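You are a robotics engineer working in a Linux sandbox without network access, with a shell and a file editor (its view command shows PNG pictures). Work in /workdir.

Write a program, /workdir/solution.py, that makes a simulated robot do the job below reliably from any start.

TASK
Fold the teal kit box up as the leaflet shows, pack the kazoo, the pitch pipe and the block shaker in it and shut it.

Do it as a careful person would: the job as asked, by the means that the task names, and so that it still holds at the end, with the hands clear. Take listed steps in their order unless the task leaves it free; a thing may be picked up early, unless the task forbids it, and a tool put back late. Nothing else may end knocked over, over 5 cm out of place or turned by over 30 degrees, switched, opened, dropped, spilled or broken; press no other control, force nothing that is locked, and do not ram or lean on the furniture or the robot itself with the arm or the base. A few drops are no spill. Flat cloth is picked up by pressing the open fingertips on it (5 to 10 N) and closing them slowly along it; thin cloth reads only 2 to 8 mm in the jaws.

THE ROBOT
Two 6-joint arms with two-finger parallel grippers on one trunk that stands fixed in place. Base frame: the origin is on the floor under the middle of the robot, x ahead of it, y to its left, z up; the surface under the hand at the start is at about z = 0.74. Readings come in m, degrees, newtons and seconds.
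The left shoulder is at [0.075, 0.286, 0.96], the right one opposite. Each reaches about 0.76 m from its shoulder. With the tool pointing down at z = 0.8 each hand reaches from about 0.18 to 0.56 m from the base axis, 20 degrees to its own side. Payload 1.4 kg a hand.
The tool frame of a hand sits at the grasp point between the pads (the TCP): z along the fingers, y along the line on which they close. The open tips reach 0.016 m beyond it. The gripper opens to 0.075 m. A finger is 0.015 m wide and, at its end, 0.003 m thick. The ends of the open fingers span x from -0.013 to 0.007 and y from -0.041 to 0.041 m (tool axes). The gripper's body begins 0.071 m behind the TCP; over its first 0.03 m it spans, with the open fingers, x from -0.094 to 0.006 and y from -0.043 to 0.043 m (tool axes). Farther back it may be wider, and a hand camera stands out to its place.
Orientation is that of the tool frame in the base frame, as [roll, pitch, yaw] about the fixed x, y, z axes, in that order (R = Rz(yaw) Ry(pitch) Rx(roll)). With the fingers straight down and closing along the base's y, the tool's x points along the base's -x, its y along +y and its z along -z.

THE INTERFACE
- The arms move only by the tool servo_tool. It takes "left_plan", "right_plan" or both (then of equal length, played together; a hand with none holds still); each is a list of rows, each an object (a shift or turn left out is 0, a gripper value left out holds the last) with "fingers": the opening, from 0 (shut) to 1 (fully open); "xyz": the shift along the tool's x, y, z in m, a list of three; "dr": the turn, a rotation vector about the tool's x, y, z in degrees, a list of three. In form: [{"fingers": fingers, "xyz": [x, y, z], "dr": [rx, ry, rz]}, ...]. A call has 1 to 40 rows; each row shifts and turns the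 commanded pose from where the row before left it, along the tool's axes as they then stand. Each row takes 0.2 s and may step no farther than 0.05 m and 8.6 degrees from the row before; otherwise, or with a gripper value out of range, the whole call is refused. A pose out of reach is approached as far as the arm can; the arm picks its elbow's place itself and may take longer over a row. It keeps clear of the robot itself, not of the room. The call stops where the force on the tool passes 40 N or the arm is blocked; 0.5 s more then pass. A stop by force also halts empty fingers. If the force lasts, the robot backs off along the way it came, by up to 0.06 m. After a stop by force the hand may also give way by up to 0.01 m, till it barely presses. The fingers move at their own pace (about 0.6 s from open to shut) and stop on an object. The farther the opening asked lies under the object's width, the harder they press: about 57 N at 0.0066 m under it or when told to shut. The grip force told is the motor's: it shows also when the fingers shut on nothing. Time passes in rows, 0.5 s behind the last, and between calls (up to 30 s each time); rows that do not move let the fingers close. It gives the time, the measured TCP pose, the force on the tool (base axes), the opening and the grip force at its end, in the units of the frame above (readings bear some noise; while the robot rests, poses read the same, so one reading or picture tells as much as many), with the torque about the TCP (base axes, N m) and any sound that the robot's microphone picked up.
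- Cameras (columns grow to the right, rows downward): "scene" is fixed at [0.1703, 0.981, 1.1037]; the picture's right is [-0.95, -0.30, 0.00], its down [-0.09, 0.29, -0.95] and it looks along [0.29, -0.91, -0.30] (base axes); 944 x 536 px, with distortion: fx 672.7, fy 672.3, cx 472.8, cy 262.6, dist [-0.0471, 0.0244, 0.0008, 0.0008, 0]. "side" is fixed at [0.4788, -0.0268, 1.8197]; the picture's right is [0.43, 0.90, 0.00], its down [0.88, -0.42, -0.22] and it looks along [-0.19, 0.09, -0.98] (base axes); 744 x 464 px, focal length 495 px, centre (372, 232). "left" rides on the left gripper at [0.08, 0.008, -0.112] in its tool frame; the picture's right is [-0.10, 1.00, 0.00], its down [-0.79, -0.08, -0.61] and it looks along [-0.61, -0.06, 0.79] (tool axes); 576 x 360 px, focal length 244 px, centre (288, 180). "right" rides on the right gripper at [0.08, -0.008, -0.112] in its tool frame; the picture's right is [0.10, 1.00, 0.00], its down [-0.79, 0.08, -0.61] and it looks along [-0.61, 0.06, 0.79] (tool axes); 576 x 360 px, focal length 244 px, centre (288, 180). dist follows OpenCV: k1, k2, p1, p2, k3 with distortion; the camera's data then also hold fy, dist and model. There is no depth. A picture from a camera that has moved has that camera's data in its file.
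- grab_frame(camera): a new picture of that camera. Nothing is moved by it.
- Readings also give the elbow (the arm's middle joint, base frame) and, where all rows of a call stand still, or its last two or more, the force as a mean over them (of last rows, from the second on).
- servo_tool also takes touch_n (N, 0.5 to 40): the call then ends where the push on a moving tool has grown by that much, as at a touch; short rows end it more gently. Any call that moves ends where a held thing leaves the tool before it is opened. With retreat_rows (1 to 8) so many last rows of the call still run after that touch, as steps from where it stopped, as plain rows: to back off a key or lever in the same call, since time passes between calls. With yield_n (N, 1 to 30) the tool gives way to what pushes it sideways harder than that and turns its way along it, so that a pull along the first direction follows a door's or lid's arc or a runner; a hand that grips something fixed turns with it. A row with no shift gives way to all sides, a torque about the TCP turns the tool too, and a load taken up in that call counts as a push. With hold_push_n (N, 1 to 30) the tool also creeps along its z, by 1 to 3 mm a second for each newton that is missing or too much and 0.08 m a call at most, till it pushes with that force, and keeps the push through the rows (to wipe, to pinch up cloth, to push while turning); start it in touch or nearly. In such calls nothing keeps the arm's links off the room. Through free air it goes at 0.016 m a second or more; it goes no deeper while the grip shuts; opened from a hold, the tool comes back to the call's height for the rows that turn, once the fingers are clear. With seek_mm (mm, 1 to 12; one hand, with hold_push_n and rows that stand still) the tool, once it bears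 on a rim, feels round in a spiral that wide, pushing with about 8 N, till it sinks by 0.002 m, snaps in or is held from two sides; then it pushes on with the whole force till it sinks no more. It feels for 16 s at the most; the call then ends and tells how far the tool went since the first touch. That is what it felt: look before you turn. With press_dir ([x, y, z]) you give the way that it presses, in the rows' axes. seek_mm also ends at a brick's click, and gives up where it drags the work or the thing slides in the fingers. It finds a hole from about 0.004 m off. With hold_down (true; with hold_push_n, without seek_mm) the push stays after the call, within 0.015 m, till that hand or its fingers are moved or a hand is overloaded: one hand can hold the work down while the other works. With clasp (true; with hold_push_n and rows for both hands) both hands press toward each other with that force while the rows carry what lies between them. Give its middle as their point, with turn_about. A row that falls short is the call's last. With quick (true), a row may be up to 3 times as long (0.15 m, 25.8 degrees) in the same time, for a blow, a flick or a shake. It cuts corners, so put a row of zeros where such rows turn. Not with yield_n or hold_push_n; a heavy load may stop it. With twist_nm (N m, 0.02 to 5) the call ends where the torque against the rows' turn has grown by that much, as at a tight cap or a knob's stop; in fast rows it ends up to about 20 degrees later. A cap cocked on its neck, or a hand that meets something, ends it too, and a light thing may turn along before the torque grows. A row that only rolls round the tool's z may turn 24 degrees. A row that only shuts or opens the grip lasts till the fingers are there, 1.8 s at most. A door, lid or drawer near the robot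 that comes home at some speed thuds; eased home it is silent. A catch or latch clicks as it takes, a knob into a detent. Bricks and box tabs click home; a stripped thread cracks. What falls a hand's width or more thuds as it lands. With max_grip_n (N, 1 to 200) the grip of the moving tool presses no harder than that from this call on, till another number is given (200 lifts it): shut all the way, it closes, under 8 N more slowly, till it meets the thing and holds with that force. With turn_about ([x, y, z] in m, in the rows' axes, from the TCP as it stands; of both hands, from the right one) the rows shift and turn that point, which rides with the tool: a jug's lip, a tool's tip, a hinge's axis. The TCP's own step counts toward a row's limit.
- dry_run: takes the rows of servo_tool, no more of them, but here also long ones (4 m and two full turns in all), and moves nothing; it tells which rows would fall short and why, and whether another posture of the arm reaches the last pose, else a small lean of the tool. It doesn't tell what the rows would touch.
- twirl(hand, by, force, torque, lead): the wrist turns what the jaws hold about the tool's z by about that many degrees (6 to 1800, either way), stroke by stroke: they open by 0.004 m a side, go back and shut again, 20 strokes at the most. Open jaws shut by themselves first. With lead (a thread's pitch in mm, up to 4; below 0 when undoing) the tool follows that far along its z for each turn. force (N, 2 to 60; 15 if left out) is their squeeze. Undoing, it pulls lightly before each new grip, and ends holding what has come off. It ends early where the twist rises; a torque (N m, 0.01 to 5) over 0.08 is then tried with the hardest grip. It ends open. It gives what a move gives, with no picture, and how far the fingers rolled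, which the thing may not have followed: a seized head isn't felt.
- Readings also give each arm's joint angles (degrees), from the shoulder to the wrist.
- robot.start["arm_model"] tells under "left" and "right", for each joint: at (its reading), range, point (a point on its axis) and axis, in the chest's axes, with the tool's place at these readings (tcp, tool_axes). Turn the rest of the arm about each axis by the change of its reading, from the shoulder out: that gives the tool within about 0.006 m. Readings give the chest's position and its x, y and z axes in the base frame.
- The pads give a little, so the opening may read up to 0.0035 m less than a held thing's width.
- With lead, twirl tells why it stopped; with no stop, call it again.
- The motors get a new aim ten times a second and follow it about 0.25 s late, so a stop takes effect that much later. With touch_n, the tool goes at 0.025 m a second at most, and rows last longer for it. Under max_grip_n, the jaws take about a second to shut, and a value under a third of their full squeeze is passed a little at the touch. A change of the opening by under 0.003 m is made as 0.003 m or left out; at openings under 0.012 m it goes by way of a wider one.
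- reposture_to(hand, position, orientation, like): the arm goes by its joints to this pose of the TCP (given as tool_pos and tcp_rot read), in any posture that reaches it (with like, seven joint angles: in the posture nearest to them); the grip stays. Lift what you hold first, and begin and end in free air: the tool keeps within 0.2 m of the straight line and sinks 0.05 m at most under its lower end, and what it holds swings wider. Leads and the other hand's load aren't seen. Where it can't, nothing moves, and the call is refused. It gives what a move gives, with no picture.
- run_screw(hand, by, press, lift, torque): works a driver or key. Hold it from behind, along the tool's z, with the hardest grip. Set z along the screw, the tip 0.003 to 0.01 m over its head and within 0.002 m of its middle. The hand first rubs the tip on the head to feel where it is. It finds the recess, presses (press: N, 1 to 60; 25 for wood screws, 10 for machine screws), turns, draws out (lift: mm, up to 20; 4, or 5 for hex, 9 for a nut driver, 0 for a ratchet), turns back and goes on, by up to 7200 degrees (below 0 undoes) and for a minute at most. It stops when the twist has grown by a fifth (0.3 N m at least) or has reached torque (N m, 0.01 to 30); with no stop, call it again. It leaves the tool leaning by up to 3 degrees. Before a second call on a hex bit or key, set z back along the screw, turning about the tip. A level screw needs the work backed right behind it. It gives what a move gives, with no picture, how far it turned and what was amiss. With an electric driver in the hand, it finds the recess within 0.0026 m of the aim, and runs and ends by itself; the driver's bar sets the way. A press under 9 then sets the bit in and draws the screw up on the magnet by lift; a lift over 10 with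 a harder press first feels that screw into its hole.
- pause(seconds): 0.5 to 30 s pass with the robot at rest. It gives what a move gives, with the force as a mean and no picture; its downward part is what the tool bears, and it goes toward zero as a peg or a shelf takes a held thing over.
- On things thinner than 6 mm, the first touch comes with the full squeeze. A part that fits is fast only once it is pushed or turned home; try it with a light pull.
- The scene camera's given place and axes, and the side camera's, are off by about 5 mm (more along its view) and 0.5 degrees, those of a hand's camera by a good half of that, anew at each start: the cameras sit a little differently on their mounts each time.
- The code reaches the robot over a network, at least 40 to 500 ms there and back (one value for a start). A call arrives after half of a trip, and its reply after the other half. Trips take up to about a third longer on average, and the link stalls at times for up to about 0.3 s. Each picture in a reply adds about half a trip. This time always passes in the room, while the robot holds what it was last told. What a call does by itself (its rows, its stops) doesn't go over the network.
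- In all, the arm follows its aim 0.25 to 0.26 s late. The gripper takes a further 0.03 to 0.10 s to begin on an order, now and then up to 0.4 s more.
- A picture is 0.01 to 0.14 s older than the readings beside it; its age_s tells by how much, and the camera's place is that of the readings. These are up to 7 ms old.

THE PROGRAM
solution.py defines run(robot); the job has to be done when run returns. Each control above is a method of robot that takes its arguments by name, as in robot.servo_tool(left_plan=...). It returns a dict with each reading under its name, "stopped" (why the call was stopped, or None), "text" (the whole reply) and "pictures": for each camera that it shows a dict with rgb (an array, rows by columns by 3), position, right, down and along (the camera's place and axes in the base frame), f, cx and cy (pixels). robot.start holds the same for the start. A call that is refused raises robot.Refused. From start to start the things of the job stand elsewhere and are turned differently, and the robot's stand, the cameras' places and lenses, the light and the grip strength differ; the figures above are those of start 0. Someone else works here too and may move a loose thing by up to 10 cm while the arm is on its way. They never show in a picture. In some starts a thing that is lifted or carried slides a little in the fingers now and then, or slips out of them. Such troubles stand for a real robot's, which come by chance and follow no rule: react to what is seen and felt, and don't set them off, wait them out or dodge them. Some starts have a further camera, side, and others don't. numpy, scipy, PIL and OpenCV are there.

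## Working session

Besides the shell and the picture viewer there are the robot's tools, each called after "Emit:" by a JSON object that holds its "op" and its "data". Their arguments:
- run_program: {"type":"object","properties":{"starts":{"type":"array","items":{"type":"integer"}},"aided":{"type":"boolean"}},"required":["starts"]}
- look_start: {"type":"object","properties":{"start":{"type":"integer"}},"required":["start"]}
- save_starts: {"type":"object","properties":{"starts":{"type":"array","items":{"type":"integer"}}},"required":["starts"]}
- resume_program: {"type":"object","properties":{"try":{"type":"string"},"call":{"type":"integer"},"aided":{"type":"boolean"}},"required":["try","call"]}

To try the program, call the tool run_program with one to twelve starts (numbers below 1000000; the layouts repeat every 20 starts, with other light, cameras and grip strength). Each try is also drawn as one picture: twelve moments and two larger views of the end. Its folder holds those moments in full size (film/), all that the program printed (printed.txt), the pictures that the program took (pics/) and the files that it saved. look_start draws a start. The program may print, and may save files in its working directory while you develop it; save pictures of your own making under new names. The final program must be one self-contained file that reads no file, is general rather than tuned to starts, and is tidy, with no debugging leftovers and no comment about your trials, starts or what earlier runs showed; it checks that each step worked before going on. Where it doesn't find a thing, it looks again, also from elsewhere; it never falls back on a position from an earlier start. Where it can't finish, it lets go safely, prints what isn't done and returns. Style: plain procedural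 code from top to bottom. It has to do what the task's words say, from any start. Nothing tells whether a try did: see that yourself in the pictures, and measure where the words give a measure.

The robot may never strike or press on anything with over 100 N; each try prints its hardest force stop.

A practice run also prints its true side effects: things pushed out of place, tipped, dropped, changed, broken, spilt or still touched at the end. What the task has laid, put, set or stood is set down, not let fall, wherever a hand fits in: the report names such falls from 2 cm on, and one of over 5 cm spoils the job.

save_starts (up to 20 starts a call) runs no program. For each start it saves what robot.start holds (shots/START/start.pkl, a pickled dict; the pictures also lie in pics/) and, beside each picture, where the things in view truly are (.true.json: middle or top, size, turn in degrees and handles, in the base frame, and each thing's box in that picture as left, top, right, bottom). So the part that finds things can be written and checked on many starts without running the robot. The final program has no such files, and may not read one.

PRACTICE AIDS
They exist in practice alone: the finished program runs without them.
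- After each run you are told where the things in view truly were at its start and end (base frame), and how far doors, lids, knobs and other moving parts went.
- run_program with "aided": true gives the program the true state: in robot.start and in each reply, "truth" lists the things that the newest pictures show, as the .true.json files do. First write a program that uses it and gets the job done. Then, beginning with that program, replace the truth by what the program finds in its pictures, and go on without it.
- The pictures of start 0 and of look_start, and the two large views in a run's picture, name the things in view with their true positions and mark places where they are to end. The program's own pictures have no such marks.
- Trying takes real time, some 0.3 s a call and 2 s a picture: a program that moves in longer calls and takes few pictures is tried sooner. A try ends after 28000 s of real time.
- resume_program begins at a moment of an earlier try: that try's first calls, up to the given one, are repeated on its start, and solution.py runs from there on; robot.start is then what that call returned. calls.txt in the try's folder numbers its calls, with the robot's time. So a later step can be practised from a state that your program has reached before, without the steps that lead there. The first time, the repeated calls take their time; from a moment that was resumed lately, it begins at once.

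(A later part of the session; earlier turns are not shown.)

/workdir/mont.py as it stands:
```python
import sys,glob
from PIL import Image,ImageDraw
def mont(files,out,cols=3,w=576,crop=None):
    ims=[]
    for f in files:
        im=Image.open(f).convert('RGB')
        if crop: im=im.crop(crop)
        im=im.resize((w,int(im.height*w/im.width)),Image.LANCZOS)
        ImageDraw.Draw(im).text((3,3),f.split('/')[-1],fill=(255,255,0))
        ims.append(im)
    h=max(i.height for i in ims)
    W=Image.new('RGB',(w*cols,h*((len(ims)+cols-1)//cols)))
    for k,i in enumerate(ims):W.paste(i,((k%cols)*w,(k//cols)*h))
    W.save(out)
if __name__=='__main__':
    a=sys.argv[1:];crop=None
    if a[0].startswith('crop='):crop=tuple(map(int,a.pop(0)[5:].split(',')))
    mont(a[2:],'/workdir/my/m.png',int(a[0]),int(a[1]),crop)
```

```bash
cd /workdir; for s in 13 16 1 6 10 5; do echo "#### $s"; grep -v "fit . ok\|spot \|resume\|room" runs/058_start$s/log.txt | cut -c1-210; done
```

```text
#### 13
[20 50s real 34] == 0 get_bearings |  | box [365. 103.  -3.]
     pinch fS i23 g75 F17 A0 | i23 g67 F16 A0 | i27 g66 F22 A15 | i26 g42 F22 A7 bias 0
     pinch fS i23 g75 F18 A7 | i23 g66 F16 A7 | i26 g56 F24 A62 bias 0
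     pinch fS i31 g75 F19 A34 | i30 g65 F16 A34 | i34 g47 F24 A93 | i32 g34 F26 A110 | i34 g34 F26 A111 | i33 g23 F25 A124 bias 0
     pinch nS i22 g75 F15 A0 | i20 g66 F18 A0 | i21 g65 F21 A14 | i15 g40 F17 A14 bias 0
     pinch nS i22 g75 F17 A14 | i22 g68 F18 A14 | i17 g51 F18 A67 bias 0
     pinch nS i28 g75 F15 A37 | i27 g65 F18 A37 | i28 g47 F19 A93 | i24 g28 F19 A114 | i25 g28 F18 A115 | i21 g14 F16 A134 bias 0
[128 358s real 386] == 2 raise_sides | nS80 nFE-1 fS74 nBE-1 | box [363. 110.   0.]
[153 452s real 486] == 3 fold_front_ears | nS75 nFE83 fS71 fFE86 | box [363. 110.   0.]
[178 544s real 587] == 4 fold_back_ears | nS74 nFE83 fS71 nBE88 fFE86 fBE83 | box [362. 110.   0.]
     pinch IW i18 g75 F17 A0 | i17 g66 F14 A0 | i20 g65 F23 A14 | i16 g39 F24 A5 bias 0
     pinch IW i18 g75 F17 A5 | i15 g65 F14 A5 | i11 g44 F22 A40 bias 0
     pinch IW i20 g75 F16 A12 | i19 g69 F16 A12 | i6 g39 F20 A51 | i12 g38 F28 A54 bias 0
     pinch IW i21 g74 F16 A26 | i21 g68 F16 A27 | i24 g43 F26 A96 | i30 g24 F30 A143 | i31 g24 F29 A146 | i31 g19 F28 A158 bias 0
[232 736s real 805] == 5 raise_front_wall | nS76 FW49 nFE83 WT10 IW28 fS74 nBE87 fFE86 fBE74 | box [406. 139. -14.]
!! Trying to lock the inner wall: the inner wall's tabs do not click into their slots.
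[262 806s real 867] FAILED | nS79 FW40 nFE74 WT12 IW33 fS74 nBE87 fFE72 fBE72 | box [400. 123. -14.] | l [-175.5  252.6  247.9] g0.0 | r [ 46.3 -83.9  86.2] g0.0
!! Trying to lock the inner wall: the inner wall's tabs do not click into their slots.
[300 904s real 961] FAILED | nS76 FW50 nFE82 WT11 IW27 fS74 nBE87 fFE86 fBE73 | box [412. 112. -11.] | l [-176.6  250.8  249.1] g0.0 | r [ 47.1 -81.4  88.2] g0.0
   TEXT stopped in row 3 (right hand): the held thing left the tool; the commanded pose is now the measured one
!! Trying to lock the inner wall: a move was cut short (stopped in row 3 (right hand): the held thing left the tool; the commanded pose is now the measured one).
[315 947s real 1003] FAILED | nS76 FW8 nFE40 WT16 IW75 fS77 nBE84 fFE86 fBE71 | box [415. 111. -11.] | l [-15.4  29.2   2.4] g0.0 | r [ -18.9 -162.2   11. ] g18.6
   TEXT left hand out of reach, approached as far as the arm can: row 16 (row 16: joint 4 at its end (1 is at the shoulder); short by 0.019 m and 3.0 degrees)
!! The left hand is not clear: a move was cut short (out of reach).
!! Not done: lock the inner wall; fold the lid's wings and flap up; square the back ears; fold the back wall up; pack the instruments; shut the lid.
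#### 16
[24 48s real 34] == 0 get_bearings |  | box [302. 129.   3.]
     pinch fS i23 g75 F16 A0 | i23 g67 F16 A0 | i25 g66 F21 A16 | i16 g40 F19 A19 bias 0
     pinch fS i26 g75 F16 A19 | i24 g65 F16 A20 | i19 g47 F20 A73 bias 0
     pinch fS i31 g75 F16 A41 | i29 g47 F15 A61 | i32 g48 F22 A91 | i30 g31 F24 A112 | i30 g31 F26 A113 | i28 g18 F24 A133 bias 0
     pinch nS i26 g75 F15 A0 | i26 g69 F20 A0 | i27 g48 F20 A0 | i27 g28 F19 A0 | i27 g28 F19 A0 | i26 g16 F19 A0 bias 0
     pinch nS i20 g74 F16 A0 | i19 g63 F19 A0 | i19 g62 F21 A14 | i15 g42 F18 A13 bias 0
     pinch nS i21 g75 F14 A13 | i19 g62 F17 A13 | i7 g44 F16 A58 bias 0
     pinch nS i27 g75 F15 A31 | i25 g63 F16 A31 | i23 g47 F19 A84 | i17 g24 F19 A111 bias 0
     pinch nS i29 g67 F13 A65 | i28 g48 F18 A65 | i30 g48 F19 A92 | i28 g28 F19 A116 | i28 g28 F19 A117 | i25 g17 F18 A134 bias 0
[181 434s real 487] == 2 raise_sides | nFE-1 nS80 fS79 nBE-1 | box [341. 100.   1.]
[211 524s real 583] == 3 fold_front_ears | nFE84 nS75 fFE86 fS75 nBE-1 | box [341. 100.   1.]
[236 608s real 675] == 4 fold_back_ears | nFE84 nS74 fFE86 fS76 nBE87 fBE86 | box [341. 100.   1.]
     pinch IW i19 g75 F16 A0 | i18 g67 F15 A1 | i21 g67 F20 A15 | i15 g41 F22 A7 bias 0
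     pinch IW i20 g75 F18 A7 | i20 g69 F16 A7 | i10 g41 F20 A38 bias 0
     pinch IW i21 g74 F16 A10 | i19 g68 F17 A10 | i9 g40 F22 A37 bias 0
     pinch IW i20 g75 F18 A12 | i20 g68 F16 A12 | i8 g40 F22 A46 bias 0
     pinch IW i21 g75 F17 A16 | i20 g68 F15 A16 | i15 g42 F20 A54 | i11 g33 F27 A61 bias 0
     pinch IW i26 g75 F16 A32 | i24 g66 F16 A32 | i26 g44 F22 A98 | i25 g26 F25 A126 | i26 g25 F24 A126 | i24 g15 F21 A155 bias 0
[318 844s real 930] == 5 raise_front_wall | FW50 WT10 nFE84 IW30 nS75 fFE86 fS79 nBE85 fBE70 | box [387. 170.  -7.]
!! Trying to lock the inner wall: the inner wall's tabs do not click into their slots.
[357 917s real 1004] FAILED | FW41 WT16 nFE84 IW65 nS80 fFE74 fS78 nBE85 fBE70 | box [378. 150.  -9.] | l [-122.3  237.   250.7] g0.0 | r [ 43.9 -81.4  86.4] g0.0
!! Trying to lock the inner wall: the inner wall's tabs do not click into their slots.
[402 1012s real 1087] FAILED | FW36 WT16 nFE79 IW70 nS76 fFE86 fS80 nBE85 fBE70 | box [388. 144.  -6.] | l [-122.5  237.1  251.1] g0.0 | r [ 44.4 -82.8  82.9] g0.0
!! Trying to lock the inner wall: the inner wall's tabs do not click into their slots.
[445 1104s real 1171] FAILED | FW32 WT16 nFE83 IW74 nS75 fFE86 fS80 nBE85 fBE70 | box [392. 141.  -5.] | l [-122.6  238.4  251.8] g0.0 | r [ 46.5 -83.8  86.7] g0.0
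!! Not done: lock the inner wall; fold the lid's wings and flap up; square the back ears; fold the back wall up; pack the instruments; shut the lid.
#### 1
[24 49s real 35] == 0 get_bearings |  | box [292. -78.   6.]
     pinch fS i23 g75 F17 A0 | i23 g66 F16 A0 | i26 g66 F21 A16 | i24 g42 F22 A11 bias 0
     pinch fS i22 g75 F18 A11 | i21 g63 F16 A12 | i13 g46 F15 A58 bias 0
     pinch fS i28 g75 F17 A31 | i27 g64 F15 A31 | i27 g46 F20 A87 | i25 g27 F22 A112 | i25 g27 F25 A113 | i24 g14 F22 A134 bias 0
     pinch nS i25 g75 F16 A0 | i25 g69 F18 A0 | i26 g47 F20 A5 | i26 g27 F19 A5 | i26 g27 F19 A5 | i25 g15 F18 A5 bias 0
     pinch nS i20 g75 F16 A5 | i18 g63 F19 A5 | i19 g62 F22 A18 | i10 g49 F16 A46 bias 0
     pinch nS i25 g75 F16 A23 | i24 g68 F17 A23 | i17 g46 F16 A78 | i3 g39 F20 A71 bias 0
     pinch nS i29 g75 F15 A40 | i28 g61 F18 A42 | i29 g46 F19 A93 | i27 g28 F19 A116 | i27 g28 F19 A117 | i25 g16 F17 A135 bias 0
[184 491s real 525] == 2 raise_sides | nBE-1 nS80 fS80 nFE-1 | box [356. 102.   0.]
[209 586s real 625] == 3 fold_front_ears | nBE-1 nS76 fS77 nFE87 fFE87 | box [356. 102.   0.]
[234 678s real 725] == 4 fold_back_ears | nBE86 fBE87 nS75 fS77 nFE87 fFE87 | box [356. 102.   0.]
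     pinch IW i20 g75 F17 A0 | i19 g68 F16 A1 | i21 g67 F22 A16 | i12 g39 F20 A8 bias 0
     pinch IW i20 g75 F16 A8 | i20 g69 F15 A8 | i9 g45 F20 A47 bias 0
     pinch IW i21 g75 F16 A18 | i20 g67 F16 A18 | i13 g45 F20 A58 bias 0
     pinch IW i21 g75 F16 A24 | i18 g65 F14 A24 | i13 g42 F19 A66 | i10 g31 F28 A74 bias 0
     pinch IW i30 g75 F15 A44 | i27 g59 F16 A55 | i29 g49 F25 A99 | i29 g31 F24 A125 | i29 g31 F25 A126 | i28 g17 F24 A161 bias 0
[306 903s real 966] == 5 raise_front_wall | nBE84 IW26 fBE72 nS75 WT14 fS80 FW49 nFE87 fFE87 | box [401. 149. -16.]
!! Trying to lock the inner wall: the inner wall's tabs do not click into their slots.
[346 988s real 1047] FAILED | nBE84 IW67 fBE72 nS81 WT20 fS80 FW41 nFE86 fFE87 | box [397. 146. -16.] | l [-166.9  233.9  252.1] g0.0 | r [ 42.  -81.2  88. ] g0.0
   TEXT stopped in row 3 (right hand): the held thing left the tool; the commanded pose is now the measured one
!! Trying to lock the inner wall: a move was cut short (stopped in row 3 (right hand): the held thing left the tool; the commanded pose is now the measured one).
[365 1037s real 1088] FAILED | nBE84 IW37 fBE70 nS81 WT17 fS80 FW70 nFE86 fFE87 | box [397. 146. -16.] | l [-9.9 24.2  2.6] g0.0 | r [ -16.7 -100.6    9.5] g17.9
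   TEXT left hand out of reach, approached as far as the arm can: row 15 (row 15: joint 4 at its end (1 is at the shoulder); short by 0.011 m and 2.0 degrees)
!! The left hand is not clear: a move was cut short (out of reach).
!! Trying to lock the inner wall: the inner wall's tabs do not click into their slots.
[409 1148s real 1195] FAILED | nBE84 IW65 fBE70 nS81 WT8 fS79 FW14 nFE82 fFE70 | box [391. 146. -17.] | l [-167.2  234.8  251. ] g0.0 | r [ 43.8 -81.8  86.7] g0.0
!! Not done: lock the inner wall; fold the lid's wings and flap up; square the back ears; fold the back wall up; pack the instruments; shut the lid.
#### 6
[18 43s real 30] == 0 get_bearings |  | box [482. 163.  24.]
     pinch fS i23 g75 F16 A0 | i22 g66 F16 A1 | i26 g65 F21 A15 | i25 g41 F23 A8 bias 0
     pinch fS i23 g75 F17 A8 | i23 g65 F16 A8 | i16 g48 F17 A56 bias 0
     pinch fS i29 g74 F16 A29 | i28 g65 F15 A30 | i32 g44 F24 A93 | i31 g30 F24 A110 | i31 g30 F26 A112 | i30 g20 F24 A126 bias 0
     pinch nS i20 g75 F16 A0 | i20 g66 F20 A0 | i21 g65 F21 A16 | i2 g42 F14 A42 bias 0
     pinch nS i22 g75 F15 A20 | i22 g65 F18 A20 | i15 g45 F16 A75 bias 0
     pinch nS i29 g75 F14 A42 | i29 g48 F14 A62 | i30 g47 F20 A95 | i28 g32 F19 A113 | i29 g31 F20 A114 | i26 g18 F17 A134 bias 0
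[149 385s real 415] == 2 raise_sides | nS80 nBE-1 nFE-1 fS74 | box [373. 100.   1.]
[174 473s real 508] == 3 fold_front_ears | nS75 nBE-1 nFE83 fS70 fFE86 | box [373. 100.   1.]
[199 557s real 603] == 4 fold_back_ears | nS74 nBE85 nFE83 fS72 fBE83 fFE86 | box [373. 100.   1.]
     pinch IW i20 g75 F18 A0 | i20 g69 F17 A1 | i21 g40 F23 A0 bias 0
     pinch IW i19 g74 F17 A0 | i18 g69 F17 A0 | i18 g41 F22 A4 | i20 g19 F27 A4 | i21 g18 F27 A4 | i21 g10 F28 A4 bias 0
     pinch IW i20 g75 F16 A4 | i20 g71 F16 A4 | i12 g46 F20 A42 bias 0
     pinch IW i19 g75 F16 A12 | i18 g67 F16 A12 | i10 g50 F18 A56 bias 0
     pinch IW i21 g75 F16 A24 | i21 g67 F14 A24 | i18 g44 F20 A88 | i18 g21 F23 A118 | i18 g21 F24 A119 | i15 g10 F24 A140 bias 0
[266 771s real 837] == 5 raise_front_wall | nS77 nBE84 nFE83 FW48 WT33 IW4 fS74 fBE70 fFE86 | box [412. 126. -16.]
!! Trying to lock the inner wall: the inner wall's tabs do not click into their slots.
[300 840s real 896] FAILED | nS80 nBE84 nFE80 FW45 WT43 IW6 fS75 fBE69 fFE79 | box [405. 101. -16.] | l [-177.5  259.4  251.2] g0.0 | r [ 44.9 -82.4  86.6] g0.0
!! Trying to lock the inner wall: the inner wall's tabs do not click into their slots.
[340 930s real 976] FAILED | nS77 nBE84 nFE81 FW31 WT44 IW6 fS74 fBE68 fFE81 | box [409.  99. -17.] | l [-178.5  257.3  249.8] g0.0 | r [ 47.9 -84.   86.9] g0.0
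   TEXT stops so far: 1, the hardest at 40 N / stopped in row 12 (right hand): the force on the tool passed its limit at 40 N (the readings are from after the stop); the commanded pose is now the measured one
!! Trying to lock the inner wall: a move was cut short (stopped in row 12 (right hand): the force on the tool passed its limit at 40 N (the readings are from after the stop); the commanded pose is now the measu
[366 996s real 1031] FAILED | nS77 nBE84 nFE81 FW15 WT89 IW6 fS75 fBE69 fFE86 | box [412.  97. -17.] | l [-175.9  258.4  250.1] g0.0 | r [ -18.3 -105.1    0.9] g0.0
!! Not done: lock the inner wall; fold the lid's wings and flap up; square the back ears; fold the back wall up; pack the instruments; shut the lid.
#### 10
[22 44s real 32] == 0 get_bearings |  | box [384. 251. -10.]
[36 53s real 39] FAILED |  | box [384. 251. -10.] | l [-107.   159.2  252.1] g0.0 | r [ -40.4 -277.5   78.8] g74.8
     pinch fS i30 g75 F16 A0 | i29 g71 F15 A1 | i33 g46 F22 A0 | i32 g34 F23 A0 | i33 g34 F26 A0 | i32 g21 F25 A0 bias 0
     pinch fS i29 g74 F15 A0 | i28 g69 F14 A1 | i33 g45 F21 A4 | i32 g32 F24 A4 | i33 g32 F26 A4 | i32 g20 F24 A4 bias 0
     pinch fS i27 g74 F17 A4 | i20 g74 F17 A4 | i19 g61 F16 A4 | i23 g60 F22 A15 | i17 g49 F20 A46 bias -4
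     pinch fS i24 g74 F16 A23 | i23 g62 F16 A23 | i22 g44 F18 A77 | i12 g38 F17 A73 bias -4
     pinch fS i27 g74 F17 A41 | i27 g55 F13 A44 | i32 g48 F22 A86 | i29 g32 F23 A105 | i30 g32 F26 A106 | i28 g19 F24 A122 bias -4
     pinch nS i19 g75 F15 A0 | i16 g62 F18 A0 | i17 g62 F19 A14 | i16 g41 F16 A7 bias 0
     pinch nS i19 g74 F15 A7 | i18 g64 F16 A6 | i6 g45 F14 A44 bias 0
     pinch nS i22 g74 F15 A21 | i18 g61 F15 A21 | i14 g45 F17 A73 | i5 g40 F19 A70 bias 0
     pinch nS i27 g75 F14 A38 | i26 g65 F18 A38 | i27 g48 F17 A89 | i24 g28 F18 A113 | i24 g27 F18 A114 | i19 g13 F15 A132 bias 0
[249 556s real 607] == 2 raise_sides | nS78 fS72 | box [375. 106.  -2.]
[282 679s real 740] == 3 fold_front_ears | nS72 nFE84 fS68 fFE87 | box [375. 106.  -2.]
[307 762s real 825] == 4 fold_back_ears | nS74 nFE84 nBE86 fS70 fFE87 fBE85 | box [375. 106.  -2.]
     pinch IW i18 g75 F16 A0 | i15 g64 F14 A0 | i17 g63 F20 A13 | i16 g40 F23 A0 bias 0
     pinch IW i18 g75 F15 A0 | i14 g66 F16 A0 | i15 g39 F22 A5 bias 0
     pinch IW i19 g75 F15 A5 | i16 g65 F15 A6 | i22 g59 F22 A52 bias 0
     pinch IW i20 g75 F14 A20 | i17 g64 F12 A20 | i16 g45 F18 A60 bias 0
   TEXT stopped in row 10 (left hand): the held thing left the tool; the commanded pose is now the measured one
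     pinch IW i21 g74 F15 A28 | i18 g64 F16 A28 | i17 g42 F20 A77 bias 0
!! Trying to fold the front wall up: a move was cut short (stopped in row 10 (left hand): the held thing left the tool; the commanded pose is now the measured one).
[349 890s real 953] FAILED | nS74 nFE83 FW2 WT86 IW15 nBE84 fS76 fFE113 fBE84 | box [416. 139. -14.] | l [ -14.4 -131.8   11.9] g18.8 | r [  25.9 -561.3  250.5] g0.0
  357 fit l BAD 58/169 d[ 2. -4.  0.] WT73/44(n27) box [404. 132. -14.] err [-15. -23.   1.]
     pinch IW i29 g75 F15 A52 | i24 g51 F14 A57 | i28 g49 F23 A90 | i28 g28 F23 A118 | i29 g28 F26 A119 | i28 g17 F24 A145 bias 0
[386 987s real 1055] == 5 raise_front_wall | nS74 nFE84 FW47 WT32 IW4 nBE84 fS73 fFE87 fBE74 | box [419. 154. -15.]
!! Trying to lock the inner wall: the inner wall's tabs do not click into their slots.
[418 1053s real 1113] FAILED | nS77 nFE72 FW40 WT42 IW6 nBE84 fS72 fFE74 fBE73 | box [409. 130. -14.] | l [-166.5  232.3  247.9] g0.0 | r [ 46.8 -82.9  84.3] g0.0
   TEXT stopped in row 5 (right hand): the held thing left the tool; the commanded pose is now the measured one
!! Trying to lock the inner wall: a move was cut short (stopped in row 5 (right hand): the held thing left the tool; the commanded pose is now the measured one).
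[440 1100s real 1161] FAILED | nS68 nFE68 FW22 WT75 IW8 nBE84 fS86 fFE87 fBE69 | box [417. 129. -15.] | l [-14.6  28.8   3.2] g0.0 | r [ -21.8 -151.6   24.2] g5.8
   TEXT stopped in row 5 (right hand): the held thing left the tool; the commanded pose is now the measured one
!! Trying to lock the inner wall: a move was cut short (stopped in row 5 (right hand): the held thing left the tool; the commanded pose is now the measured one).
[462 1153s real 1217] FAILED | nS67 nFE100 FW13 WT89 IW5 nBE84 fS84 fFE87 fBE70 | box [431. 132. -13.] | l [-15.7  26.1   3.2] g0.0 | r [-12.2 -93.3  14.8] g6.0
!! Not done: lock the inner wall; fold the lid's wings and flap up; square the back ears; fold the back wall up; pack the instruments; shut the lid.
#### 5
[24 55s real 37] == 0 get_bearings |  | box [290. 202.  29.]
     pinch fS i25 g75 F18 A0 | i23 g67 F16 A0 | i27 g66 F22 A15 | i26 g40 F24 A8 bias 0
     pinch fS i24 g75 F17 A8 | i24 g67 F16 A8 | i26 g56 F23 A65 bias 0
     pinch fS i32 g75 F18 A36 | i31 g66 F16 A37 | i34 g48 F23 A94 | i33 g34 F23 A111 | i33 g34 F25 A112 | i32 g20 F23 A134 bias 0
     pinch nS i27 g75 F16 A0 | i26 g69 F20 A0 | i27 g47 F21 A5 | i26 g26 F20 A5 | i26 g26 F21 A5 | i26 g15 F20 A5 bias 0
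     pinch nS i20 g75 F15 A5 | i18 g63 F17 A5 | i19 g62 F21 A16 | i9 g48 F17 A46 bias 0
     pinch nS i23 g75 F16 A23 | i22 g63 F18 A23 | i16 g44 F18 A78 | i5 g39 F19 A73 bias 0
     pinch nS i29 g74 F15 A40 | i27 g58 F18 A46 | i28 g46 F20 A93 | i25 g29 F19 A113 | i26 g29 F21 A113 | i23 g16 F18 A131 bias 0
[158 459s real 504] == 2 raise_sides | nS78 fS80 | box [359. 107.   3.]
[183 556s real 610] == 3 fold_front_ears | nFE84 nS73 fFE87 fS76 | box [359. 107.   3.]
[209 649s real 708] == 4 fold_back_ears | nFE84 nS73 fFE87 fS76 nBE88 fBE86 | box [359. 107.   3.]
     pinch IW i18 g75 F16 A0 | i17 g66 F15 A0 | i20 g65 F22 A15 | i16 g40 F25 A6 bias 0
     pinch IW i18 g74 F16 A6 | i16 g64 F13 A6 | i8 g41 F20 A40 bias 0
     pinch IW i19 g75 F17 A11 | i18 g67 F14 A11 | i7 g41 F22 A47 bias 0
   TEXT stops so far: 1, the hardest at 40 N / stopped in row 2 (left hand): the force on the tool passed its limit at 40 N (the readings are from after the stop); the commanded pose is now the measured one
     pinch IW i20 g74 F17 A16 | i17 g64 F14 A16 | i12 g42 F22 A54 | i11 g35 F26 A59 bias 0
!! Trying to fold the front wall up: a move was cut short (stopped in row 2 (left hand): the force on the tool passed its limit at 40 N (the readings are from after the stop); the commanded pose is now the meas
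[244 780s real 848] FAILED | WT9 nFE83 nS72 IW25 fFE84 fS91 nBE86 fBE85 | box [399. 157.  -7.] | l [ -14.3 -141.    19.1] g43.0 | r [ -53.4 -559.1  248.4] g0.0
     pinch IW i24 g75 F16 A34 | i23 g64 F14 A35 | i25 g45 F23 A94 | i23 g25 F27 A120 | i24 g25 F28 A121 | i20 g14 F25 A136 bias 0
  269 fit r BAD 95/259 d[ 6. -1.  0.] WT77/12(n14) box [412. 151.  -9.] err [  7. -12.  -0.]
  269 fit r BAD 96/250 d[3. 2. 0.] WT77/12(n9) box [410. 155.  -9.] err [ 5. -8.  0.]
  271 fit r BAD 114/366 d[ 6. -3. -0.] WT77/12(n0) box [412. 151.  -9.] err [  7. -12.  -0.]
  271 fit r BAD 109/355 d[-0.  0. -0.] WT78/12(n1) box [410. 150. -12.] err [  5. -13.  -3.]
  274 fit r BAD 154/321 d[ 3. -2.  0.] WT76/12(n0) box [412. 151.  -9.] err [  7. -12.  -0.]
  274 fit r BAD 152/322 d[ 7. -3.  0.] WT76/12(n0) box [415. 150.  -9.] err [ 10. -13.   0.]
!! Trying to fold the front wall up: the box does not look as it should.
[274 863s real 926] FAILED | WT12 nFE77 nS72 IW69 fFE87 fS80 nBE86 fBE85 | box [405. 163.  -9.] | l [-9.8 26.1 -0.7] g0.0 | r [ -30.6 -186.1  200.5] g75.0
  287 fit r BAD 104/267 d[ 6. -1.  0.] WT77/12(n25) box [411. 151.  -9.] err [  6. -12.  -0.]
  287 fit r BAD 106/266 d[ 7. -3.  0.] WT77/12(n24) box [410. 150.  -9.] err [  5. -13.   0.]
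  289 fit r BAD 140/399 d[ 4. -3. -0.] WT78/12(n12) box [411. 151.  -9.] err [  6. -12.  -0.]
  289 fit r BAD 138/395 d[12.  7. -1.] WT78/12(n5) box [415. 160.  -9.] err [10. -3.  0.]
  292 fit r BAD 158/321 d[ 2. -2.  0.] WT77/12(n2) box [411. 151.  -9.] err [  6. -12.  -0.]
  292 fit r BAD 158/320 d[12. -2.  0.] WT77/12(n2) box [420. 150.  -9.] err [ 15. -13.   0.]
!! Trying to fold the front wall up: the box does not look as it should.
[292 909s real 963] FAILED | WT12 nFE77 nS72 IW69 fFE87 fS80 nBE86 fBE85 | box [405. 163.  -9.] | l [-10.2  26.9  -0.4] g0.0 | r [ -28.9 -186.4  201. ] g75.0
!! Not done: fold the front wall up; lock the inner wall; fold the lid's wings and flap up; square the back ears; fold the back wall up; pack the instruments; shut the lid.
```

```bash
cd /workdir && awk '$1>=212 && $1<=262' runs/058_start13/trace.txt | cut -c1-190; grep "fit " runs/058_start13/log.txt | sed -n '/ 18[0-9] /,$p' | head -12; ls runs/058_start13/v
```

```text
212 669s pinch:958<pinch:1571 | nS75 FW0 nFE95 WT26 IW117 fS84 fFE105 | B [407. 139. -14.] | l[ -19.4 -112.5    4.8] g24.3/0 F[-5. -2. 30.] 
213 671s pinch:960<pinch:1571 | nFE96 WT25 IW120 fS85 fFE106 | B [407. 139. -14.] | l[ -19.2 -110.8    5.2] g24.3/0 F[-4. -4. 29.] 
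214 673s pinch:961<pinch:1571 | nFE97 WT23 IW135 fS86 fFE108 | B [407. 139. -14.] | l[ -18.8 -108.2    4.4] g18.6/0 F[-4. -1. 28.] 
215 680s pinch:962<pinch:1571 | nS76 IW136 | B [407. 139. -14.] 
216 688s pinch:963<pinch:1571 | WT22 | B [407. 139. -14.] 
217 692s pinch:964<pinch:1571 | nFE83 WT12 IW81 fS74 fFE86 | B [407. 139. -14.] | l[ -16.5 -145.6   70.4] g74.9/0 F[-5.  4. -1.] 
218 694s travel:221<look:750 |  | B [407. 139. -14.] | l[ -14.2 -124.9   77.6] g74.9/0 F[ 2. -1. -1.] 
220 699s travel:221<hold_down:356 |  | B [407. 139. -14.] | l[-10.3  25.7  75.6] g0.0/38 F[ 3. -0.  0.] 
221 701s hold_down:357<hold_floor:1102 |  | B [407. 139. -14.] | l[-9.9 25.6 10.8] g0.0/38 F[2. 1. 1.] 
222 704s hold_down:359<hold_floor:1102 | fBE76 | B [407. 139. -14.] | l[-10.9  27.2  -1.5] g0.0/37 F[ 1. -0. 14.] 
224 710s travel:221<look:750 |  | B [407. 139. -14.] | r[ -15.1 -161.6   98.1] g74.9/0 F[-1. -2. -0.] 
226 713s travel:221<pull_front_wall:1039 |  | B [407. 139. -14.] | r[ -15.2 -141.2   73.2] g45.1/0 F[-2. -4.  0.] 
227 715s pull_front_wall:1040<raise_front_wall:1097 |  | B [407. 139. -14.] | r[ -14.6 -135.6   21. ] g45.1/0 F[-0. -2.  1.] 
228 718s close_on:285<pull_front_wall:1042 | WT9 IW75 | B [407. 139. -14.] | r[ -15.2 -138.5   18.3] g2.2/32 F[-0. -0.  1.] 
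229 719s close_on:285<pull_front_wall:1042 |  | B [407. 139. -14.] | r[ -15.2 -138.5   18.3] g2.2/33 F[0. 0. 1.] 
230 724s pull_front_wall:1044<raise_front_wall:1097 | FW86 nFE88 WT8 IW-3 fFE88 fBE75 | B [407. 139. -14.] | r[-15.3 -86.4  69.7] g2.2/33 F[ 0. -5. -3.] 
231 732s pull_front_wall:1045<raise_front_wall:1097 |  | B [406. 139. -14.] 
232 736s pull_front_wall:1046<raise_front_wall:1097 | FW49 nFE83 WT10 IW28 fFE86 | B [406. 139. -14.] | r[ -12.8 -117.9  105.1] g45.4/0 F[-0. -0. -2.] 
234 739s roll_inner_wall:1055<lock_front_wall:1109 | fBE74 | B [406. 139. -14.] | r[ -16.6 -162.9   60.5] g45.4/0 F[-0. -1.  1.] 
235 744s roll_inner_wall:1056<lock_front_wall:1109 | nS78 FW91 nFE105 WT18 IW71 fS77 fFE110 | B [406. 139. -14.] | r[-14.4 -83.9  50.8] g50.6/0 F[-3. -6.  6.] 
236 746s roll_inner_wall:1060<lock_front_wall:1109 | nS79 FW93 nFE108 IW72 fS79 fFE114 | B [406. 139. -14.] | r[-14.1 -78.2  47.2] g46.1/0 F[-1. -3. 11.] 
237 748s roll_inner_wall:1060<lock_front_wall:1109 | WT19 IW73 | B [406. 139. -14.] | r[-14.4 -70.2  46.9] g24.6/7 F[-2. -6. 14.] 
238 749s roll_inner_wall:1060<lock_front_wall:1109 | nS80 nFE109 WT20 IW72 fS80 | B [406. 139. -14.] | r[-13.  -74.7  47. ] g33.6/0 F[ 1.  1. 13.] 
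239 751s roll_inner_wall:1060<lock_front_wall:1109 | nFE107 IW73 | B [406. 139. -14.] | r[-14.3 -72.8  46.7] g19.8/8 F[-2. -6. 15.] 
240 752s roll_inner_wall:1060<lock_front_wall:1109 | WT21 fS81 | B [406. 139. -14.] | r[-12.9 -77.1  47.3] g28.8/0 F[ 2.  1. 12.] 
241 754s roll_inner_wall:1060<lock_front_wall:1109 | FW92 nFE104 | B [406. 139. -14.] | r[-14.3 -72.6  48.1] g19.8/5 F[-3. -6.  9.] 
242 756s roll_inner_wall:1061<lock_front_wall:1109 | nFE102 IW70 fS80 fFE101 | B [406. 139. -14.] | r[-13.3 -76.3  51.1] g6.4/4 F[3. 4. 8.] 
243 762s roll_inner_wall:1062<lock_front_wall:1109 |  | B [406. 139. -14.] 
244 763s roll_inner_wall:1063<lock_front_wall:1109 | nFE104 WT23 fFE103 | B [406. 139. -14.] | r[-14.3 -95.3  50.6] g59.8/0 F[ 2. -1. 10.] 
245 765s lift:336<roll_inner_wall:1064 | FW53 nFE83 WT12 IW33 fFE86 fBE73 | B [406. 139. -14.] | r[-11. -86. 102.] g60.2/0 F[-1. -3. -2.] 
246 768s lift:336<park:344 | fS74 fBE72 | B [406. 139. -14.] | l[-7.8 24.6 87.9] g0.0/38 F[-0. -1. -1.] 
247 772s travel:221<park:345 |  | B [406. 139. -14.] | l[-175.5  252.8  247.9] g0.0/38 F[3. 2. 2.] 
248 776s travel:221<hold_down:356 |  | B [406. 139. -14.] | r[ -6.4 -82.8 120.3] g0.0/41 F[3. 6. 1.] 
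249 778s hold_down:357<lock_front_wall:1112 |  | B [406. 139. -14.] | r[ -5.8 -80.9  57.8] g0.0/41 F[0. 2. 2.] 
250 781s hold_down:359<lock_front_wall:1112 | FW27 | B [403. 128. -14.] | r[-16.7 -99.4   6.2] g0.0/41 F[ 0. -1.  6.] 
251 782s lock_front_wall:1113 |  | B [403. 128. -14.] 
252 785s lift:336<lock_front_wall:1114 | FW41 | B [403. 128. -14.] | r[ -6.4 -82.4  87.8] g0.0/41 F[-2. -4. -1.] 
253 787s travel:221<hold_down:356 |  | B [403. 128. -14.] | r[-44.9 -80.2 124.7] g0.0/41 F[-2. -6. -1.] 
254 789s hold_down:357<lock_front_wall:1112 |  | B [403. 128. -14.] | r[-46.7 -81.4  56.5] g0.0/41 F[1. 1. 1.] 
255 792s hold_down:359<lock_front_wall:1112 | FW39 nFE75 | B [400. 123. -14.] | r[-54.  -98.6   4.6] g0.0/41 F[2. 4. 5.] 
256 793s lock_front_wall:1113 |  | B [400. 123. -14.] 
257 796s lift:336<lock_front_wall:1114 | FW41 | B [400. 123. -14.] | r[-47.  -81.3  87.7] g0.0/40 F[-0. -2. -2.] 
258 798s travel:221<hold_down:356 |  | B [400. 123. -14.] | r[ 45.6 -80.3 120.3] g0.0/41 F[-4. -8. -1.] 
259 799s hold_down:357<lock_front_wall:1112 |  | B [400. 123. -14.] | r[ 45.3 -81.9  58.1] g0.0/41 F[0. 1. 1.] 
260 803s hold_down:359<lock_front_wall:1112 | FW27 fFE72 | B [400. 123. -14.] | r[  32.1 -103.1    4. ] g0.0/41 F[3. 3. 8.] 
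261 804s lock_front_wall:1113 |  | B [400. 123. -14.] 
262 806s lift:336<lock_front_wall:1114 | FW40 | B [400. 123. -14.] | r[ 46.3 -83.9  86.2] g0.0/41 F[-1. -2. -2.] 
  180 fit l ok 111/160 d[-0.  4. -1.] WT5/0(n36) box [362. 101.  -1.] err [ 0. -9. -1.]
  189 fit l ok 134/217 d[ -6. -17.  -1.] WT7/5(n46) box [377. 109.  -5.] err [ 0. -8. -0.]
  197 fit l ok 127/207 d[ -5. -18.  -1.] WT11/8(n46) box [391. 120.  -9.] err [ 1. -8.  0.]
  207 fit l ok 124/206 d[ -2. -25.  -0.] WT23/7(n52) box [406. 133. -14.] err [-1. -7. -0.]
  219 fit l ok 98/176 d[-2.  1. -0.] WT86/12(n25) box [409. 131. -15.] err [ 2. -8. -1.]
  225 fit r ok 140/343 d[ 2. -1. -0.] WT84/12(n54) box [407. 132. -15.] err [-0. -7. -1.]
233_raise_front_wall.png
263_failed.png
301_failed.png
316_failed.png
```

```bash
cd /workdir; sed -n '/^def roll_inner_wall/,/^def raise_sides/p' my/src_v6/d_fold.py
```

```text
def roll_inner_wall():
    """Push the inner wall over with one finger, bring the other up behind the front wall, and squeeze."""
    def pose(y, z, lean, gap, push=(0, 0), order=None):
        R = aim(0, (lean, 0))
        return at(np.array([-15, y, z]) - R[:, 1] * gap / 2, R, gap if order is None else order, (0, *push))

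    move(step=12, grip=200, right=[pose(-145, 112, 15, 45), pose(-140, 66, 15, 45)])
    move(step=5, angle=3, right=[pose(-115, 68, 15, 50, (1, 0)), pose(-90, 74, 15, 50, (2, 0)), pose(-68, 70, 12, 50, (2, -1)),
                                 pose(-57, 57, 6, 50, (2, -3)), pose(-53, 42, 0, 50, (1, -5))])
    for y, z, lean, gap, down in ((-53, 28, 0, 46, 6), (-64, 22, 0, 23, 6), (-64, 20, 0, 34, 6), (-68, 18, 0, 19, 5),
                                  (-68, 17, 0, 29, 4), (-69, 18, -3, 19, 1)):
        move(step=4, angle=3, rest=1, right=[pose(y, z, lean, gap, (0, -down))])
    move(step=4, angle=2, grip=30, rest=3, right=[pose(-72, 19, -3, 17, order=8), pose(-76, 19, -3, 12, order=6)])
    wait(5)
    move(rest=2, right=[pose(-78, 18, 0, 10, order=60)])
    lift('right', 100)


def raise_sides():
```

```bash
cd /workdir && ls runs | tail -30; grep -l roll_inner runs/*/trace.txt; for s in 16 6 10; do echo "## $s"; grep "roll_inner\|pull_front" runs/058_start$s/trace.txt | head -18 | cut -c1-170 | sed 's/<[a-z_]*:[0-9]*//; s/| B \[[^]]*\]//'; done
```

```text
049_start13
050_start13
051_start13
052_start13
053_start3
054_start1
054_start10
054_start16
054_start6
055_start1
055_start10
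055_start13
055_start16
055_start5
055_start6
056_start1
056_start10
056_start13
056_start16
056_start5
056_start6
057_start1
057_start13
057_start6
058_start1
058_start10
058_start13
058_start16
058_start5
058_start6
runs/055_start16/trace.txt
runs/058_start1/trace.txt
runs/058_start10/trace.txt
runs/058_start13/trace.txt
runs/058_start16/trace.txt
runs/058_start6/trace.txt
## 16
312 822s travel:221 |   | r[ -16.7 -143.3   74.3] g44.9/0 F[-3. -4.  0.] 
313 824s pull_front_wall:1040 |   | r[ -14.4 -135.8   20.5] g44.9/0 F[-0. -2.  2.] 
314 827s close_on:285 | WT9 IW75  | r[ -15.7 -138.3   17.8] g2.3/30 F[-1. -2.  1.] 
315 828s close_on:285 |   | r[ -15.7 -138.3   17.8] g2.3/31 F[-0. -2.  1.] 
316 832s pull_front_wall:1044 | FW87 WT7 nFE89 IW-4 fFE89  | r[-16.6 -85.4  69. ] g2.3/30 F[ -4. -10.  -2.] 
317 841s pull_front_wall:1045 |   
318 844s pull_front_wall:1046 | FW50 WT10 nFE84 IW30 fFE86 fBE70  | r[ -12.9 -117.8  102.8] g44.9/0 F[ 3.  4. -1.] 
320 847s roll_inner_wall:1055 |   | r[ -14.9 -162.8   59.6] g44.9/0 F[-0. -1.  2.] 
321 852s roll_inner_wall:1056 | FW91 WT17 nFE107 IW74 nS78 fFE93  | r[-16.3 -85.2  49.1] g50.0/0 F[-5. -8.  6.] 
322 854s roll_inner_wall:1060 | WT19 nFE108 IW76 nS80 fFE95  | r[-16.7 -81.7  46.3] g45.8/0 F[-4. -6. 12.] 
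323 855s roll_inner_wall:1060 | IW79 nS82  | r[-17.1 -72.7  45.3] g24.1/8 F[-2. -5. 14.] 
324 857s roll_inner_wall:1060 | WT20 nS82  | r[-14.5 -78.4  45.1] g34.0/0 F[ 2.  1. 12.] 
325 858s roll_inner_wall:1060 | WT12 nFE106 IW92 nS84 fFE94 fS81  | r[-16.7 -74.9  44. ] g21.2/12 F[-4. -7. 13.] 
326 859s roll_inner_wall:1060 | WT24 nFE92 IW102 nS83 fFE92 fS83  | r[-13.6 -75.   33.3] g29.2/0 F[2. 4. 7.] 
327 861s roll_inner_wall:1060 | nFE91 IW114 nS84 fFE91 fS84  | r[-16.2 -75.8  32.4] g21.0/21 F[ -5. -10.   4.] 
328 863s roll_inner_wall:1061 | WT28 IW120 nS86 fS86  | r[-15.1 -78.1  33.3] g16.4/25 F[5. 6. 3.] 
329 868s roll_inner_wall:1062 | WT38 nFE90 IW125 nS87 fFE90 fS87  
330 870s roll_inner_wall:1063 | FW54 WT17 nFE84 IW69 nS80 fFE86 fS82  | r[-17.6 -86.   13.3] g60.3/0 F[ 3.  6. -2.] 
## 6
260 750s travel:221 |   | r[ -14.9 -141.8   73.9] g44.8/0 F[-1. -2. -0.] 
261 752s pull_front_wall:1040 |   | r[ -12.8 -135.4   20.9] g44.8/0 F[ 0. -1.  1.] 
262 754s close_on:285 | WT77  | r[ -13.2 -134.5   18.7] g2.2/32 F[-0. -1.  0.] 
263 755s close_on:285 |   | r[ -13.2 -134.5   18.8] g2.2/32 F[-1. -2.  2.] 
264 759s pull_front_wall:1044 | nFE88 FW84 WT9 IW-1 fBE71 fFE88  | r[-13.9 -88.4  64.4] g2.2/32 F[-3. -9. -3.] 
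265 767s pull_front_wall:1045 | fBE71  
266 771s pull_front_wall:1046 | nFE83 FW48 WT33 IW4 fFE86  | r[ -12.2 -117.1  104.8] g45.1/0 F[-2. -2. -2.] 
268 774s roll_inner_wall:1055 |   | r[ -14.1 -161.2   59.9] g45.1/0 F[ 1. -1.  2.] 
269 778s roll_inner_wall:1056 | nS82 nFE110 FW86 WT73 IW11 fS80 fFE115  | r[-13.7 -83.   49.7] g50.1/0 F[-3. -6.  5.] 
270 780s roll_inner_wall:1060 | nS87 nFE117 FW92 WT76 IW13 fS87 fFE125  | r[-13.2 -75.   42.6] g46.2/0 F[-3. -6. 11.] 
271 781s roll_inner_wall:1060 | nS89 nFE112 WT82 IW11 fS90 fFE122  | r[-13.7 -72.5  40.8] g24.4/6 F[-1. -5. 13.] 
272 783s roll_inner_wall:1060 |   | r[-12.2 -76.5  40.7] g34.2/0 F[ 2.  3. 11.] 
273 784s roll_inner_wall:1060 | nS90 nFE111 WT84 fS91 fFE120  | r[-13.3 -74.8  40.5] g20.2/3 F[-2. -5. 12.] 
274 785s roll_inner_wall:1060 | nFE109 IW10 fFE119  | r[-11.2 -77.3  41. ] g29.1/0 F[ 1.  1. 10.] 
275 786s roll_inner_wall:1060 | nFE106 WT85 fFE118  | r[-13.3 -74.7  41.7] g19.6/3 F[-2. -7.  9.] 
276 788s roll_inner_wall:1061 | nS88 nFE98 FW88 WT84 IW8 fS88 fFE109  | r[-12.6 -75.6  44.4] g5.6/0 F[1. 1. 6.] 
277 794s roll_inner_wall:1062 |   
278 795s roll_inner_wall:1063 | nS89 nFE102 FW91 WT83 IW13 fS90 fFE113  | r[-12.6 -82.6  41.6] g59.4/0 F[-0.  0.  4.] 
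## 10
378 963s travel:221 |   | r[ -17.4 -135.1   74.4] g44.4/0 F[-4. -6. -0.] 
379 965s pull_front_wall:1040 |   | r[ -15.7 -130.4   20.6] g44.4/0 F[-1. -2.  1.] 
380 966s settle:278 |   | r[ -15.8 -131.6   19.8] g44.4/0 F[0. 1. 2.] 
381 968s settle:278 |   | r[ -14.9 -133.5   18.9] g44.4/0 F[1. 2. 1.] 
382 971s close_on:285 |   | r[ -15.2 -133.1   18.2] g2.4/29 F[ 0. -0.  1.] 
383 972s close_on:285 |   | r[ -15.2 -133.1   18.2] g2.4/28 F[-0.  1.  0.] 
384 975s pull_front_wall:1044 | nFE87 FW83 WT10 IW-1 fBE76  | r[-15.9 -88.   63.7] g2.4/29 F[ -4. -12.  -4.] 
385 984s pull_front_wall:1045 | fBE74  
386 987s pull_front_wall:1046 | nFE84 FW47 WT32 IW4  | r[ -13.7 -116.3  106.1] g45.4/0 F[-1. -0. -1.] 
388 990s roll_inner_wall:1055 |   | r[ -15.6 -161.4   61.2] g45.4/0 F[-0. -0.  1.] 
389 994s roll_inner_wall:1056 | nS78 nFE113 FW84 WT74 IW10 fS78 fFE116 fBE74  | r[-14.6 -81.6  52.1] g50.4/0 F[-3. -7.  5.] 
390 996s roll_inner_wall:1060 | nS85 nFE127 FW92 WT76 IW11 fS85 fFE130  | r[-13.5 -71.2  44.1] g46.4/0 F[-2. -5. 10.] 
391 998s roll_inner_wall:1060 | nS87 nFE122 WT78 IW10 fS87 fFE127  | r[-14.2 -69.8  43.8] g23.6/0 F[-3. -6. 12.] 
392 999s roll_inner_wall:1060 |   | r[-12.6 -73.9  44. ] g33.4/0 F[ 2.  3. 12.] 
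393 1000s roll_inner_wall:1060 | nS88 nFE119 WT81 IW9 fS88 fFE125  | r[-14.2 -72.4  43.1] g20.2/4 F[-3. -6. 11.] 
394 1001s roll_inner_wall:1060 |   | r[-12.7 -77.   43.6] g29.2/0 F[ 2.  2. 11.] 
395 1002s roll_inner_wall:1060 | nS89 nFE117 FW90 WT84 fS89 fFE124  | r[-13.9 -72.5  44.4] g19.0/0 F[-1. -6.  8.] 
396 1004s roll_inner_wall:1061 | nS87 nFE107 FW85 WT85 fS87 fFE115  | r[-13.3 -74.1  46.7] g6.2/0 F[3. 1. 5.] 
```

```bash
cd /workdir && grep "roll_inner" runs/055_start16/trace.txt | head -14 | cut -c1-170 | sed 's/<[a-z_]*:[0-9]*//; s/| B \[[^]]*\]//'; python3 mont.py 3 640 runs/058_start13/v/233* runs/058_start6/v/*raise_front* runs/058_start6/v/301* ; ls runs/058_start6/film runs/058_start6/v
```

```text
342 902s roll_inner_wall:1011 |   | r[ -14.4 -161.    60.3] g44.7/0 F[-0. -2.  0.] 
343 907s roll_inner_wall:1012 | FW95 WT14 nFE110 IW64 nS75 fFE118  | r[-15.  -72.4  53.8] g49.8/0 F[-4. -6.  7.] 
344 909s roll_inner_wall:1016 | WT15 nFE111 IW68 nS77 fFE117 fS77  | r[-15.2 -70.2  49.3] g45.6/0 F[-2. -5. 14.] 
345 910s roll_inner_wall:1016 | WT17 nFE115 IW71 nS79 fS78  | r[-14.8 -68.2  47.2] g24.1/8 F[-3. -5. 14.] 
346 912s roll_inner_wall:1016 | WT18  | r[-12.9 -74.1  47.6] g34.0/0 F[ 1.  2. 14.] 
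347 913s roll_inner_wall:1016 | FW94 IW72 nS79 fS79  | r[-14.6 -70.4  47.3] g20.2/6 F[-4. -6. 14.] 
348 914s roll_inner_wall:1016 |   | r[-13.  -75.6  47.6] g29.2/0 F[ 3.  2. 13.] 
349 915s roll_inner_wall:1016 | IW73  | r[-14.8 -70.6  48.4] g19.7/4 F[-4. -5.  7.] 
350 917s roll_inner_wall:1017 | FW93 nFE105 IW72 fFE105  | r[-12.7 -75.4  50.6] g8.4/3 F[3. 3. 9.] 
351 922s roll_inner_wall:1018 | nFE104  
352 924s roll_inner_wall:1019 | WT19  | r[-14.3 -93.8  50.5] g59.4/0 F[ 3.  0. 10.] 
353 926s lift:324 | FW54 WT10 nFE89 IW35 nS77 fFE87  | r[-10.7 -85.4  97. ] g59.8/0 F[-3. -3. -2.] 
runs/058_start6/film:
00_0s.png
01_43s.png
02_82s.png
03_134s.png
04_196s.png
05_277s.png
06_343s.png
07_483s.png
08_666s.png
09_812s.png
10_930s.png
11_1007s.png

runs/058_start6/v:
267_raise_front_wall.png
301_failed.png
341_failed.png
367_failed.png
```

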